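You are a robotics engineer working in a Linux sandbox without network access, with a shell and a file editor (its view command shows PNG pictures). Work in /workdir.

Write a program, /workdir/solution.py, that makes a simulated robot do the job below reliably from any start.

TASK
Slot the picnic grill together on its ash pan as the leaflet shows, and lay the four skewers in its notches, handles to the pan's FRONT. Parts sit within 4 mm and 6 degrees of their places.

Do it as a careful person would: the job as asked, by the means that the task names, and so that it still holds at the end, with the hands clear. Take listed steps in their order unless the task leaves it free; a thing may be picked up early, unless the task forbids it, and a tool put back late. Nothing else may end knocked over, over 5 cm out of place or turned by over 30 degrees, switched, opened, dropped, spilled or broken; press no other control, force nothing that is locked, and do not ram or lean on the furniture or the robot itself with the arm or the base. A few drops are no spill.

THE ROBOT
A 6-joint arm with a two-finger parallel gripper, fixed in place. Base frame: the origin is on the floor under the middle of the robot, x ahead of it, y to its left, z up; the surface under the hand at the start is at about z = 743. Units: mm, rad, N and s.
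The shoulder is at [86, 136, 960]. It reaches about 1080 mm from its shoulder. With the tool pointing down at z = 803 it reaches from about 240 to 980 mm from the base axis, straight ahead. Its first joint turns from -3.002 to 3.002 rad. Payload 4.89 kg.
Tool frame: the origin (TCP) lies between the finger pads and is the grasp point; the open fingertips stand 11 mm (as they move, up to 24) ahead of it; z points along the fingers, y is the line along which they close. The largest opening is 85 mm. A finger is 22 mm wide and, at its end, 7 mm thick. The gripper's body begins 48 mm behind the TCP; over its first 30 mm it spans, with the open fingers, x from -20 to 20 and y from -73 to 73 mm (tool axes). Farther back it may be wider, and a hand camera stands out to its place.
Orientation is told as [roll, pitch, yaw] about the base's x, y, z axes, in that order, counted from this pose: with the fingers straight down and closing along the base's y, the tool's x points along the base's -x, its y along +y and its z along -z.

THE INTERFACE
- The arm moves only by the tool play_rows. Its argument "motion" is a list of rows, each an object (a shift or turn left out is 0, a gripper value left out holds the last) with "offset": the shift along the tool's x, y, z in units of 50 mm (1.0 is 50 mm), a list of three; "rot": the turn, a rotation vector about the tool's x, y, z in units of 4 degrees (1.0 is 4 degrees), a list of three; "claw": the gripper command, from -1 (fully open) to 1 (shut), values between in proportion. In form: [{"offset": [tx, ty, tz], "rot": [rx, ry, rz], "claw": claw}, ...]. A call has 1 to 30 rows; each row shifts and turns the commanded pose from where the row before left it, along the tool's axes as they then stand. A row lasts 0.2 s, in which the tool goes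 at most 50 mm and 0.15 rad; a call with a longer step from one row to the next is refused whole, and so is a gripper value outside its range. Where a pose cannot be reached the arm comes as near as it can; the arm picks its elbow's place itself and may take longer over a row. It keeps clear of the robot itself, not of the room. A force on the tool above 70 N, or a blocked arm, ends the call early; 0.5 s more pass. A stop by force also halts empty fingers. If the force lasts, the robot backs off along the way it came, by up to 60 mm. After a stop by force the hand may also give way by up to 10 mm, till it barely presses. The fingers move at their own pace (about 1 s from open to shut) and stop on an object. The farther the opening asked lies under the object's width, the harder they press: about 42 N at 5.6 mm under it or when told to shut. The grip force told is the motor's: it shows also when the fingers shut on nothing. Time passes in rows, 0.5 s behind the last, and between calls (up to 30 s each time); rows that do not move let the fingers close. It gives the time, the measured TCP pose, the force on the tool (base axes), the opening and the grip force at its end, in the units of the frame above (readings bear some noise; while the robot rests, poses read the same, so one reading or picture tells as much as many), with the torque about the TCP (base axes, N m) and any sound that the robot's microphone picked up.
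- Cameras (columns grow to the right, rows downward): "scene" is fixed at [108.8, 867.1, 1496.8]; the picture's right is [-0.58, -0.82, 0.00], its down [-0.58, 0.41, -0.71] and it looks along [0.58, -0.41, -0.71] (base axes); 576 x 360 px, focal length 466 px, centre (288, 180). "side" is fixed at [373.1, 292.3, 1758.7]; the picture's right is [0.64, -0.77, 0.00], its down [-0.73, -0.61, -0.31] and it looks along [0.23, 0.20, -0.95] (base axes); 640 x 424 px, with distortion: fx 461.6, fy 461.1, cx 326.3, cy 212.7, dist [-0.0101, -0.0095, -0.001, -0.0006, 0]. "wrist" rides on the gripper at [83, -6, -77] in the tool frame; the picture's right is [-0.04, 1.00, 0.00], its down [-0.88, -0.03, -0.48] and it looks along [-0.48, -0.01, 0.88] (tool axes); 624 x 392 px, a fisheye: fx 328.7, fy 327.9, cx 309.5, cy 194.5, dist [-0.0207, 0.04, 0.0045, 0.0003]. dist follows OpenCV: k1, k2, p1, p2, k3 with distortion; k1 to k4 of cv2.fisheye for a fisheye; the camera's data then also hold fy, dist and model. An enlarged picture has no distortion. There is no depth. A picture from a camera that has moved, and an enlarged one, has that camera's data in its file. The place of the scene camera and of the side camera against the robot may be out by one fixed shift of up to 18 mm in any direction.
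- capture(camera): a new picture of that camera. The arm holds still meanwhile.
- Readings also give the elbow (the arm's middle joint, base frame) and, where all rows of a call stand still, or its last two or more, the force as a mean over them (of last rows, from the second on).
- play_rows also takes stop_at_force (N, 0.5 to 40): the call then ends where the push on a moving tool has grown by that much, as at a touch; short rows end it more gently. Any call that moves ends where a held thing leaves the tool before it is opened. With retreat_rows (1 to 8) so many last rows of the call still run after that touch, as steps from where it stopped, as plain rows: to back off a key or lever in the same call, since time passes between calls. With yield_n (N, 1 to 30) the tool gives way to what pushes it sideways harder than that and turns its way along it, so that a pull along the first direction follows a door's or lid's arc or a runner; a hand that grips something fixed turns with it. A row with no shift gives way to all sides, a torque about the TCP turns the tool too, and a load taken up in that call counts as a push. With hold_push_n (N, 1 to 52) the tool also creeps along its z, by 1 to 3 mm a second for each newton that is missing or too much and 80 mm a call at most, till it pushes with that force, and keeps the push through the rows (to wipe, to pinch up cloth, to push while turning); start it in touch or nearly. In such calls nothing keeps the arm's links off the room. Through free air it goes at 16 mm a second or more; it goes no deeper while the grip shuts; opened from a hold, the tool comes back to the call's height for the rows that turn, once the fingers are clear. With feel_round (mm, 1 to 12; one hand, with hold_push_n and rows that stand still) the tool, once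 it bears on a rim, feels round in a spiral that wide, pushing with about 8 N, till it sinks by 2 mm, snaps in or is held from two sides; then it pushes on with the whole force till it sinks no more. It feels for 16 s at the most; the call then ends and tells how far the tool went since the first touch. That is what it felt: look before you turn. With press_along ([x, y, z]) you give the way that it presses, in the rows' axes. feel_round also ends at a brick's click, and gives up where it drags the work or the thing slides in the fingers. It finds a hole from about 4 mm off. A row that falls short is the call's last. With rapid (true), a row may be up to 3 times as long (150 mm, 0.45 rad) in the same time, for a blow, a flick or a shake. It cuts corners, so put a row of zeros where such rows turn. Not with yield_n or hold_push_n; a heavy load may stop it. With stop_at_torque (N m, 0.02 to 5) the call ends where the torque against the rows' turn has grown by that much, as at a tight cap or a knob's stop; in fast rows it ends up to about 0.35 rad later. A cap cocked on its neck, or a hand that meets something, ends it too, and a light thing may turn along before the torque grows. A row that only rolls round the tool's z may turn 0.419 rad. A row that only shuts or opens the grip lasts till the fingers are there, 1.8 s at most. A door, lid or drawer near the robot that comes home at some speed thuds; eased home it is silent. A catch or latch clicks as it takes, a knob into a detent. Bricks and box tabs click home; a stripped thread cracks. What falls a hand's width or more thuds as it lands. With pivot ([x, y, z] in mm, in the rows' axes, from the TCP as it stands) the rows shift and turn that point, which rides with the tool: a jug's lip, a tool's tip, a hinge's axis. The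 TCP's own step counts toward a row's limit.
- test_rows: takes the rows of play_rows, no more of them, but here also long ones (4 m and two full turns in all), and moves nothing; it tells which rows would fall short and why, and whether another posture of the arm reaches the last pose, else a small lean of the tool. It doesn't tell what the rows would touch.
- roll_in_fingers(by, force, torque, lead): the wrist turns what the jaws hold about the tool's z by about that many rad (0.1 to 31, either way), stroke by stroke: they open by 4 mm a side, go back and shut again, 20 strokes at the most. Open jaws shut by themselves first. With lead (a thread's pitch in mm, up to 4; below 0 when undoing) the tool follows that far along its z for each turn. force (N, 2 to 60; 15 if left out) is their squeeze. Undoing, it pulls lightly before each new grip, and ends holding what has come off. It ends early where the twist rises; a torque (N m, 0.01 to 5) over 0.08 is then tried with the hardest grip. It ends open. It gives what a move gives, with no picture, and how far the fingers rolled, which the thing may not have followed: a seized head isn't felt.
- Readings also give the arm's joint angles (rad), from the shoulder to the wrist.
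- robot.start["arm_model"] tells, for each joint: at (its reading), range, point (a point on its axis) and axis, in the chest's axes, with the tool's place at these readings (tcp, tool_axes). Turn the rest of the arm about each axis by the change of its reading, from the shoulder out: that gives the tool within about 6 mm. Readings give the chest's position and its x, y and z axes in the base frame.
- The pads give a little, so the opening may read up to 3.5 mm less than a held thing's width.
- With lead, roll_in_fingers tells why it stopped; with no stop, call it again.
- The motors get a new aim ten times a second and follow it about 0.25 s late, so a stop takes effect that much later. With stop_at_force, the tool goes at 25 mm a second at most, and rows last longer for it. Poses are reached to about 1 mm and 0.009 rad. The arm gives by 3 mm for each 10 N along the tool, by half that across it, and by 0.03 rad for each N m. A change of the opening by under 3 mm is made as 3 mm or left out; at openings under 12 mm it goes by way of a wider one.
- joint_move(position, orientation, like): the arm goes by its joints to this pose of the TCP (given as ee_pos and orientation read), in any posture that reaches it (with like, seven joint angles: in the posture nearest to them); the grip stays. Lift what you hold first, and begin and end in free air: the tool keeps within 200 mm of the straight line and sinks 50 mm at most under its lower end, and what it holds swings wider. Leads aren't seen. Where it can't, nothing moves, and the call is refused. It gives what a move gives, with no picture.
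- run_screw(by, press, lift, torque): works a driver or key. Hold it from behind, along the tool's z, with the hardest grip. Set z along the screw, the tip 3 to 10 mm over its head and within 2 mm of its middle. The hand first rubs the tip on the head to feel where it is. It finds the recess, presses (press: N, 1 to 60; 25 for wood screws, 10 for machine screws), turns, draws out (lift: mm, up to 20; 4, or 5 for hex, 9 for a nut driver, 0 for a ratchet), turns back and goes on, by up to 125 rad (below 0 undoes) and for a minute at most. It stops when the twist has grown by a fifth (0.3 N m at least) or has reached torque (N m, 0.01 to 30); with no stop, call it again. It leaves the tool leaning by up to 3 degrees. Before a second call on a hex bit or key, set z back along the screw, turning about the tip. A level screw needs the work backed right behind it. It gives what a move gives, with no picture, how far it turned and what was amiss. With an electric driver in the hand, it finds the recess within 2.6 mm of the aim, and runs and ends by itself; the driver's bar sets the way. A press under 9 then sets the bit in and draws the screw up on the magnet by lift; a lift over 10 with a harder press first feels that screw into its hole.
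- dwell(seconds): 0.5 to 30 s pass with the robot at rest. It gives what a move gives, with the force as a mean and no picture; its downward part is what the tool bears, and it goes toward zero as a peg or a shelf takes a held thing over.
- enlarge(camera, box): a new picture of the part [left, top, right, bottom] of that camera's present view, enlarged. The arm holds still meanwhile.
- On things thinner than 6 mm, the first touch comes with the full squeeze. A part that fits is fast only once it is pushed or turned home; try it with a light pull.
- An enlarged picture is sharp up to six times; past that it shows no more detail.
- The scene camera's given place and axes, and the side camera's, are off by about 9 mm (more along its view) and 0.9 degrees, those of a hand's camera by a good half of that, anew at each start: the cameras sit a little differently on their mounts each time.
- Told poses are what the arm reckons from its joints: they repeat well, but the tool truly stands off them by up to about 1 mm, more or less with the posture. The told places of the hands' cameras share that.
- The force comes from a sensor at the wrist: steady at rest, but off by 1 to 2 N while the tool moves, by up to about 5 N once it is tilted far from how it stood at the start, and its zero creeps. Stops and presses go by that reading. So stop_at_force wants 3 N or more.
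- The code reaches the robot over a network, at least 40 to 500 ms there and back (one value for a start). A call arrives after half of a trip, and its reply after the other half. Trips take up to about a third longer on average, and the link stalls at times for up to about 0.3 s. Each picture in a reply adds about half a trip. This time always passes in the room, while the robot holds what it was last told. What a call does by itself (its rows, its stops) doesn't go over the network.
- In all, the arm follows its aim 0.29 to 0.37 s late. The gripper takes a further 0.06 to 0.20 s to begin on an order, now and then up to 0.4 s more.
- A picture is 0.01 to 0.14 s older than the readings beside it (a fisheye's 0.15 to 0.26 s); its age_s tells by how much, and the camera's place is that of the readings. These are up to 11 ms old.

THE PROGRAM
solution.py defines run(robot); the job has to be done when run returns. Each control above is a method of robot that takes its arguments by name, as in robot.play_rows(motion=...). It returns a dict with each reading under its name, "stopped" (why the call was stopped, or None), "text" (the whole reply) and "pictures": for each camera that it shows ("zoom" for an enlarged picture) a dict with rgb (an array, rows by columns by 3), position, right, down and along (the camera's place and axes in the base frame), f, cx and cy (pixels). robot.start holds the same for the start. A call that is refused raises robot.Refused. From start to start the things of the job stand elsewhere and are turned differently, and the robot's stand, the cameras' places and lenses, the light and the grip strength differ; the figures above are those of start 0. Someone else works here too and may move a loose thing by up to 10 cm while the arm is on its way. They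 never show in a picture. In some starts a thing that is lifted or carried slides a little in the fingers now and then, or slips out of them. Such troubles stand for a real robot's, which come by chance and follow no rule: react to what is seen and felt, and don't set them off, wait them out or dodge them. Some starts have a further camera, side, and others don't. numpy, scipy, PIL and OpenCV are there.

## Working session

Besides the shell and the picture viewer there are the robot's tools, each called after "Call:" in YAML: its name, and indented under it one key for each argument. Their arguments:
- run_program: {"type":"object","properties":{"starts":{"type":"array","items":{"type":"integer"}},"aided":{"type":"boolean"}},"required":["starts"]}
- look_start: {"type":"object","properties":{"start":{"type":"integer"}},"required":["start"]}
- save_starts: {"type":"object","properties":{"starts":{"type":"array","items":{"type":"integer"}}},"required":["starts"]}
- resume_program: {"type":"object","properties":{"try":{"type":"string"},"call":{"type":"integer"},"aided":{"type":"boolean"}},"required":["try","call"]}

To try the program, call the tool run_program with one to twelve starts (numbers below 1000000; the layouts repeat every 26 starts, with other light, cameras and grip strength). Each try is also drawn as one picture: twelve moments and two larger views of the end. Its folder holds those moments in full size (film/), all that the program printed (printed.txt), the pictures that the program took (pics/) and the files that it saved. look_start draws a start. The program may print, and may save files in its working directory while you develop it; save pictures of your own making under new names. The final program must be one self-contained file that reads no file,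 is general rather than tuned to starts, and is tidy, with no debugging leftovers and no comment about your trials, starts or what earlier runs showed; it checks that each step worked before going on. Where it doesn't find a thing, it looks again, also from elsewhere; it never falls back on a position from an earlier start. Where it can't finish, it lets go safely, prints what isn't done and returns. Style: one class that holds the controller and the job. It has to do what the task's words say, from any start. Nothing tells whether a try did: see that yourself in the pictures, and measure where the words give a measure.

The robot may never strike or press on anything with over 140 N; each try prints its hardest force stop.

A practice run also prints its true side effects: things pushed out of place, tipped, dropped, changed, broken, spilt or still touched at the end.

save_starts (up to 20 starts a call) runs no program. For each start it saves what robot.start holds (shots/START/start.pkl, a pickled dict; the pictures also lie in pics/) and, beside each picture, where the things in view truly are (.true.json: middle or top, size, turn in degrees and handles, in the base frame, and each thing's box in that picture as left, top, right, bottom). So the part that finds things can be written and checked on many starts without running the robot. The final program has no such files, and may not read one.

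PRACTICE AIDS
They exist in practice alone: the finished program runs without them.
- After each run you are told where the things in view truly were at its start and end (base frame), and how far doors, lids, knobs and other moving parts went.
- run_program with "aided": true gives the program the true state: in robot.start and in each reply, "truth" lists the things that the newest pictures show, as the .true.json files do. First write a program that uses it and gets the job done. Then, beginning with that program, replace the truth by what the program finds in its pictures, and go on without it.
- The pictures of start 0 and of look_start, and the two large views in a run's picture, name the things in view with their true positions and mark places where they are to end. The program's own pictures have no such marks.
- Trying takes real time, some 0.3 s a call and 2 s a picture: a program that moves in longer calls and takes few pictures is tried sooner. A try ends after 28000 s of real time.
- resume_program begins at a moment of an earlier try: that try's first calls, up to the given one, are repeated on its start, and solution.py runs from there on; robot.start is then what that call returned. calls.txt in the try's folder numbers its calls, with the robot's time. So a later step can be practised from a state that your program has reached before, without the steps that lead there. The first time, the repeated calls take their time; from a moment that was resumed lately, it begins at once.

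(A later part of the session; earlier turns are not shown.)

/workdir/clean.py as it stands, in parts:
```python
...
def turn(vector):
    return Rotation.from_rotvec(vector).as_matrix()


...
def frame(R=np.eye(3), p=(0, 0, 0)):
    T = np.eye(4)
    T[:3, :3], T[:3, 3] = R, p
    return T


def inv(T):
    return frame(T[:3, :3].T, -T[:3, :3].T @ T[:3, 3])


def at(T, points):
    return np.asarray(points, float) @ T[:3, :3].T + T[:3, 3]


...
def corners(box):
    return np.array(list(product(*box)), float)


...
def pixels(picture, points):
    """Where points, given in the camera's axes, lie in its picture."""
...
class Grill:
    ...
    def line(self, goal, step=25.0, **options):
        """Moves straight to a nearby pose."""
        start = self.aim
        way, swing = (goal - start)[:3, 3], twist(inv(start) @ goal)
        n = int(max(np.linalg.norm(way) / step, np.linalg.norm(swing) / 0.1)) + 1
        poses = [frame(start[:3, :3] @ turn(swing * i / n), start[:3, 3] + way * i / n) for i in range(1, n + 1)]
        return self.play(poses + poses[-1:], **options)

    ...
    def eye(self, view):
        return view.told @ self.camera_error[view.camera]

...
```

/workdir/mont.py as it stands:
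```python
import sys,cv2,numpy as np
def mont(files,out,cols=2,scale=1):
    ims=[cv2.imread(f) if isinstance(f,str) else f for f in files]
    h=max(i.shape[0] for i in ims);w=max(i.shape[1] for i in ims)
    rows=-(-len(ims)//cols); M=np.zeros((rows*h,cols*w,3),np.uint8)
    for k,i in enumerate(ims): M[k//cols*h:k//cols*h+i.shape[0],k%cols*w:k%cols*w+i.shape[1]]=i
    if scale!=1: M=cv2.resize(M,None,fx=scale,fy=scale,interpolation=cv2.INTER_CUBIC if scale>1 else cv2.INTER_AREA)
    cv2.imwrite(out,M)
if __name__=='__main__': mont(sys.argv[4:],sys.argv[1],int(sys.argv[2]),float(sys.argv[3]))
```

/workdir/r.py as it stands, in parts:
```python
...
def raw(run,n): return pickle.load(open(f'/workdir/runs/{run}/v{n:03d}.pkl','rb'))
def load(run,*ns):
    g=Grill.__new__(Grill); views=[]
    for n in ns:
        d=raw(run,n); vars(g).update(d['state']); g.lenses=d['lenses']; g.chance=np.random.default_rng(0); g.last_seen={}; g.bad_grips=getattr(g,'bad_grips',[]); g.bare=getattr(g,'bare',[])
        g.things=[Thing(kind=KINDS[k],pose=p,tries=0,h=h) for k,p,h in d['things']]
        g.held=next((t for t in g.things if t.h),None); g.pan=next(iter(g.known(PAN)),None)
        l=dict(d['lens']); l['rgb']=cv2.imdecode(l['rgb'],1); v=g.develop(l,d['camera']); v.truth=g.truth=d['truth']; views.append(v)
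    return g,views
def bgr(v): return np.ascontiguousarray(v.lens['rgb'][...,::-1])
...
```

```bash
cd /workdir; sed -n '13,40p' runs/017_start58/log.txt | cut -c1-190; echo; sed -n '/side plate True/,$p' runs/017_start73/log.txt | grep -v "True ash" | cut -c1-170 | head -24; grep -h grill_stands runs/017*/log.txt | awk '{printf "%s ",$4}'; python3 - <<'E'
import cv2
a=cv2.imread('/workdir/runs/017_start58/film.png'); print(a.shape); cv2.imwrite('/workdir/pics/a.png',cv2.resize(a,None,fx=.8,fy=.8,interpolation=cv2.INTER_AREA))
E
```

```text
98#40 find_bare dbgerr TypeError("<lambda>() missing 1 required positional argument: 'v'") 
105#43 find_front v18 [0.99 0.12 0.00] [555.9 427.5 747.5] 
110#48 enlist v21 scene True [-4.2 9.3 -10.5] [-0.7 0.5 -0.7] 
110#51 enlist v24 side True [-11.5 -4.0 3.7] [0.3 -0.2 0.5] 
110#51 effort 0.1 
110#51 effort 0.4 
110#51 effort 0.7 
110#51 effort 0.7 
121#55 confirm v26 True end s0.70 t1/1 e[-0.7 -0.1 0.5] y0.3  
137#62 take end plate True cost 0.8 G[0 0 88] z[0.35 0.00 -0.94] open 38 spare 27 off[0.2 -1.1 0.8] w2.0 g34.2 F[0.2 -2.9 1.6] 
146#64 !! ['heard: thud, thud'] [495.9, 823.1, 996.2]
153#67 grill_stands v27 0.90 
160#70 check_grip v28 end s0.77 t14/13 e[0.0 -0.4 0.1] y0.3 G[0.1 0.0 88.0] z[0.35 0.00 -0.94] 
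173#75 put True left[0.8 0.2 -1.3] F[-0.4 0.1 1.1] held True 
187#83 confirm v30 True ash s0.64 t0/0 e[0.3 0.0 0.7] y-0.0  
187#83 confirm v30 True end s0.70 t1/1 e[-0.2 1.0 -0.9] y-0.1 seat[1.4 1.3 -0.9] a1.1 
197#87 confirm v32 False end s0.11 t2/1 e[-30.0 232.7 4.1] y5.5  
210#93 find v35 end plate end s0.48 t57/1 e[-117.1 512.2 -31.2] y-4.9 
220#97 confirm v37 True ash s0.64 t0/0 e[0.4 -0.1 0.5] y-0.1  
220#97 confirm v37 True end s0.69 t1/1 e[-0.1 0.8 -0.9] y-0.0 seat[1.4 1.2 -0.8] a1.1 
228#101 confirm v39 False end s0.00 t57/1 e[-117.1 512.2 -31.2] y-4.9  
238#107 find v42 end plate end s0.56 t5/1 e[9.3 360.1 91.9] y5.4 
247#111 confirm v44 True ash s0.64 t0/0 e[0.4 -0.1 0.3] y-0.0  
247#111 confirm v44 True end s0.69 t1/1 e[-0.2 1.0 -0.9] y-0.0 seat[1.4 1.4 -0.7] a1.1 
256#115 confirm v46 False end s0.00 t5/1 e[9.3 360.1 91.9] y5.4  
270#121 find v49 end plate  
280#125 confirm v51 True ash s0.61 t0/0 e[0.3 -0.2 0.2] y-0.1  
280#125 confirm v51 True end s0.69 t1/1 e[-0.3 0.8 -1.0] y-0.0 seat[1.4 1.4 -0.6] a1.1 

409#173 take side plate True cost 0.8 G[-10 0 43] z[0.00 0.00 -1.00] open 28 spare 46 off[1.5 -0.1 1.6] w2.0 g27.1 F[1.1 -0.1 1.8] 
417#175 !! ['heard: thud', 'stopped in row 23: the held thing left the tool; the commanded pose is now the measured one'] [807.5, 454.7, 937.1]
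417#175 travel STOP [-9 269 -1] F[0.3 0.1 0.6] 
417#175 put False left[-9.0 269.4 106.6] F[0.3 0.1 0.6] held False 
443#188 find v57 side plate sid s0.81 t63/63 e[0.5 0.0 0.7] y0.7 
454#192 confirm v59 True sid s0.80 t0/0 e[0.2 -0.1 0.3] y-0.2  
472#199 take side plate True cost 0.2 G[0 0 43] z[0.00 0.00 -1.00] open 22 spare 110 off[-1.4 1.3 0.1] w2.0 g27.3 F[0.1 -0.9 1.8] 
484#203 grill_stands v60 0.86 
484#204 check_grip v61 sid s0.52 t1/1 e[0.1 -0.1 -0.6] y-0.5 G[2.1 0.0 43.7] z[0.00 0.00 -1.00] 
493#207 put True left[0.1 -0.3 -0.4] F[-0.6 0.2 -0.4] held True 
507#215 confirm v63 True sid s0.74 t0/0 e[0.9 0.5 0.0] y-0.3 seat[0.5 -1.1 0.1] a0.5 
518#219 confirm v65 True sid s0.84 t63/63 e[0.7 0.2 0.6] y0.6  
534#223 feel STOP [-12 20 13] F[2.2 -0.2 2.1] M[0.33, 0.23, -0.1] 
537#224 take side plate False cost 2.0 G[10 0 51] z[-0.18 0.00 -0.98] open 22 spare 36 off[-1.1 0.8 -82.3] w22.0 g0.0 F[1.5 0.1 1.5] 
554#230 confirm v67 True sid s0.76 t0/0 e[0.9 0.6 0.2] y-0.3 seat[0.6 -1.0 -0.0] a0.5 
565#234 confirm v69 True sid s0.86 t63/63 e[0.6 0.1 1.1] y0.7  
580#238 feel STOP [-7 8 8] F[1.3 -0.5 3.9] M[0.35, 0.27, 0.05] 
582#239 take side plate False cost 2.4 G[0 0 64] z[-0.35 0.00 -0.94] open 22 spare 65 off[0.0 -0.3 -69.7] w21.6 g0.1 F[0.5 1.1 2.0] 
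598#245 confirm v71 True sid s0.75 t0/0 e[1.3 0.5 -0.5] y-0.3 seat[0.9 -1.4 -0.6] a0.4 
608#249 confirm v73 True sid s0.87 t63/63 e[0.8 -0.0 0.8] y0.7  
624#253 feel STOP [-6 7 5] F[0.7 -0.3 3.8] M[0.41, 0.28, 0.07] 
626#254 take side plate False cost 3.2 G[20 0 64] z[-0.35 0.00 -0.94] open 22 spare 84 off[-0.3 -0.8 -65.9] w21.6 g0.1 F[1.1 -0.2 2.1] 
641#260 confirm v75 True sid s0.74 t0/0 e[0.8 0.5 0.0] y-0.3 seat[0.7 -1.1 -0.2] a0.5 
652#264 confirm v77 True sid s0.84 t63/63 e[1.1 0.3 0.9] y-0.1  
0.87 0.73 0.88 0.79 0.00 0.81 0.84 0.80 0.81 0.90 0.93 0.80 0.77 0.85 0.84 0.00 0.82 0.81 0.85 0.87 0.76 0.80 0.86 0.81 0.00 0.80 0.83 0.82 0.86 0.96 0.84 0.86 0.93 0.81 0.84 0.75 0.00 0.85 0.83 0.82 0.85 0.00 0.80 0.84 0.75 0.89 0.81 0.00 0.77 0.83 0.83 0.84 0.54 0.88 0.79 0.91 0.82 0.83 0.80 0.84 0.84 0.86 (1000, 1280, 3)
```

View /workdir/pics/a.png

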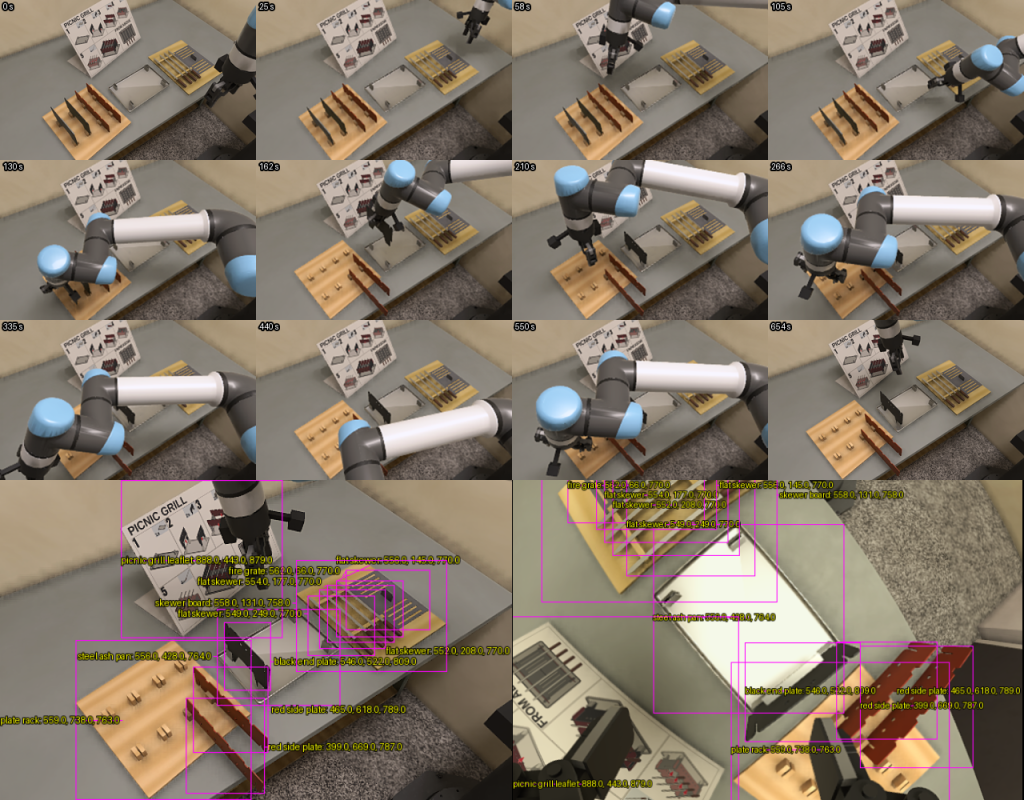

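```bash
cd /workdir && python3 - <<'E'
from r import *
ims=[]
for run,n in (('017_start58',25),('017_start58',26),('017_start58',12),('017_start73',58),('017_start73',59),('017_start73',56)):
    g,(v,)=load(run,n); ims.append(bgr(v))
mont(ims,'pics/a.png',3,0.8)
for n in (26,27,28,30):
    print(n,[(t['name'][:9],t['centre'],t['yaw'],t['tilt'],t['size'] if 'rack' in t['name'] else '') for t in raw('017_start58',n)['truth'] if 'plate' in t['name']])
E
sed -n '60,68p' runs/017_start58/calls.txt
```

```text
26 [('black end', [503.0, 816.0, 813.0], 12.0, 1, ''), ('red side ', [529.0, 695.0, 789.0], 12.0, 0, ''), ('black end', [516.0, 754.0, 813.0], 12.0, 1, ''), ('red side ', [543.0, 634.0, 789.0], -168.0, 0, ''), ('plate rac', [522.0, 729.0, 763.0], -78.0, 0, [271.0, 291.0, 32.0])]
27 [('black end', [546.0, 521.0, 883.0], 7.0, 1, ''), ('red side ', [399.0, 669.0, 787.0], 12.0, 5, ''), ('black end', [50.0, 858.0, 13.0], -73.0, 101, ''), ('red side ', [465.0, 618.0, 789.0], -168.0, 0, ''), ('plate rac', [559.0, 738.0, 763.0], -78.0, 0, [271.0, 291.0, 32.0])]
28 [('black end', [546.0, 522.0, 967.0], 7.0, 13, ''), ('red side ', [399.0, 669.0, 787.0], 12.0, 5, ''), ('black end', [50.0, 858.0, 13.0], -73.0, 101, ''), ('red side ', [465.0, 618.0, 789.0], -168.0, 0, ''), ('plate rac', [559.0, 738.0, 763.0], -78.0, 0, [271.0, 291.0, 32.0])]
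30 [('black end', [546.0, 522.0, 809.0], 7.0, 1, ''), ('red side ', [399.0, 669.0, 787.0], 12.0, 5, ''), ('black end', [50.0, 858.0, 13.0], -73.0, 101, ''), ('red side ', [465.0, 618.0, 789.0], -168.0, 0, ''), ('plate rac', [559.0, 738.0, 763.0], -78.0, 0, [271.0, 291.0, 32.0])]
60 134.4 s play_rows
61 135.6 s dwell
62 137.4 s play_rows
63 139.9 s play_rows
64 145.5 s play_rows
65 148.6 s play_rows
66 153.3 s play_rows
67 153.5 s enlarge
68 157.8 s play_rows
```

View /workdir/pics/a.png

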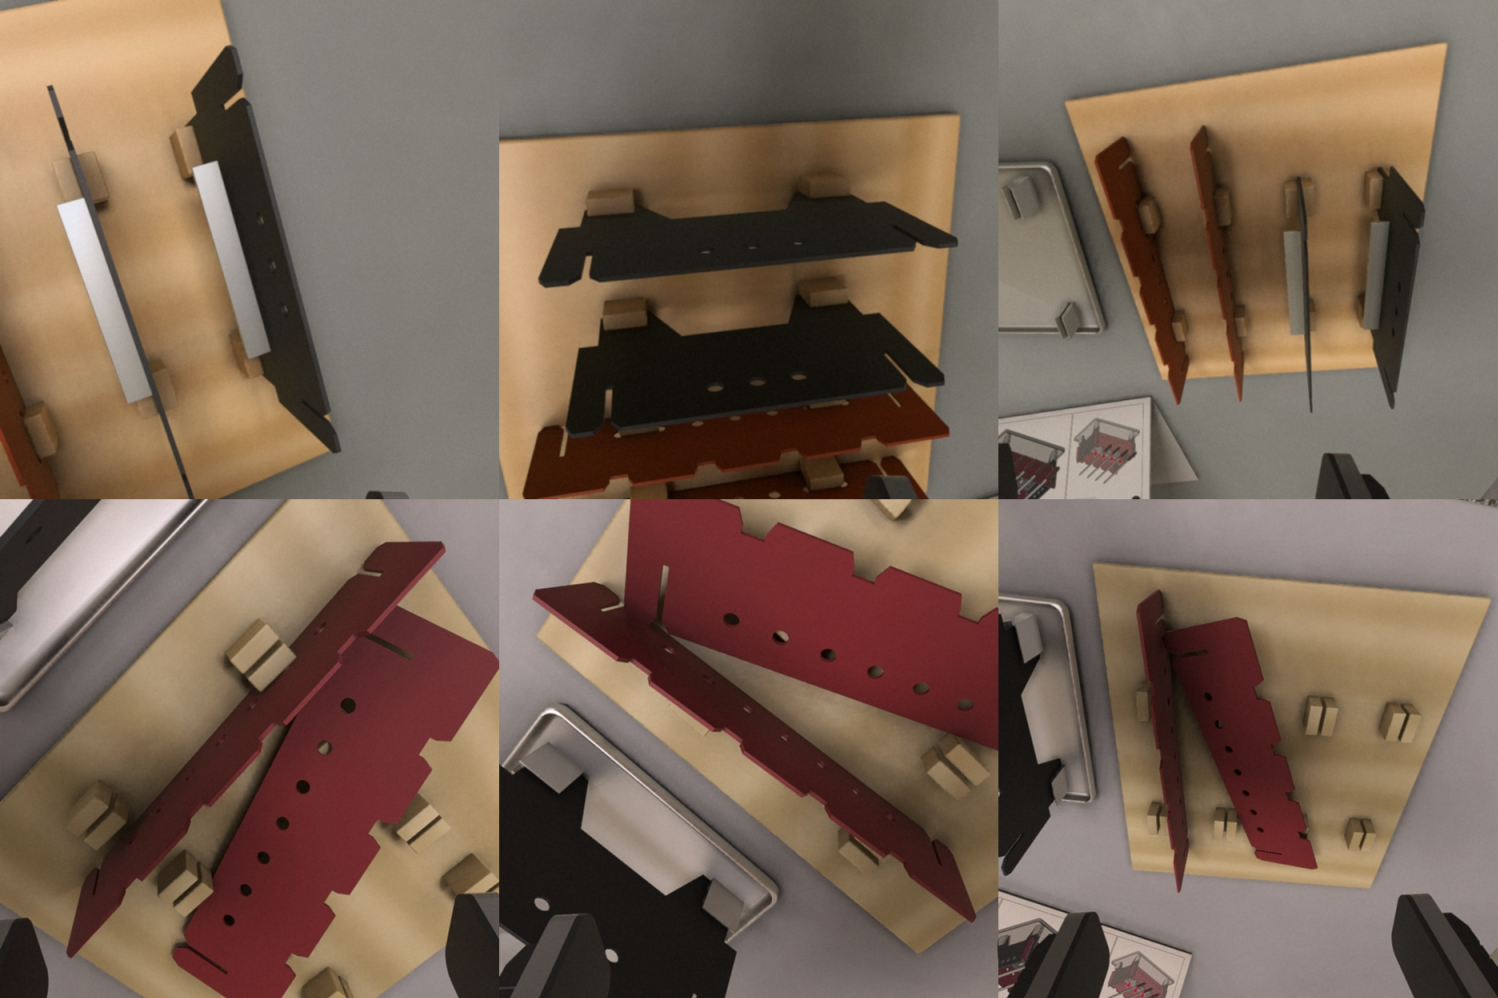

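```bash
cd /workdir && cat > t13.py <<'E'
from r import *
S=set()
for d in sorted(glob.glob('runs/01[4567]_*')):
    try: v=raw(d[5:],12)
    except Exception: continue
    for t in v['truth']:
        if 'rack' in t['name']: S.add(tuple(np.round(np.array(t['size'])/v['state']['scale']).tolist()))
print(S)
ims=[]
for run,n in (('017_start73',56),('017_start73',64),('017_start73',65)):
    g,(v,)=load(run,n); t=[t for t in raw(run,56)['truth'] if 'rack' in t['name']][0]
    T=frame(turn(Z*np.radians(t['yaw']+90)),np.r_[t['centre'][:2],g.table]); im=cv2.resize(bgr(v),None,fx=2,fy=2,interpolation=cv2.INTER_CUBIC)
    for box in [[(-150,150),(-140,140),(0,8)]]+[[(x-10,x+10),(y-9.5,y+9.5),(8,33)] for x in(-60,60) for y in(-96,-32,32,96)]:
        c=corners(box); uv=pixels(v.lens,at(inv(g.eye(v))@T,g.scale*c))*2+.5
        for i in range(8):
            for j in range(i):
                if (c[i]!=c[j]).sum()==1: cv2.line(im,tuple(uv[i].round().astype(int).tolist()),tuple(uv[j].round().astype(int).tolist()),(255,0,0),1)
    ims.append(im)
mont(ims[:2],'pics/a.png',2,0.62)
E
python3 t13.py
```

```text
{(279.0, 298.0, 32.0), (279.0, 299.0, 32.0), (280.0, 299.0, 33.0), (280.0, 300.0, 33.0), (281.0, 300.0, 33.0), (278.0, 298.0, 33.0), (281.0, 301.0, 33.0), (279.0, 299.0, 33.0), (280.0, 301.0, 33.0)}
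```

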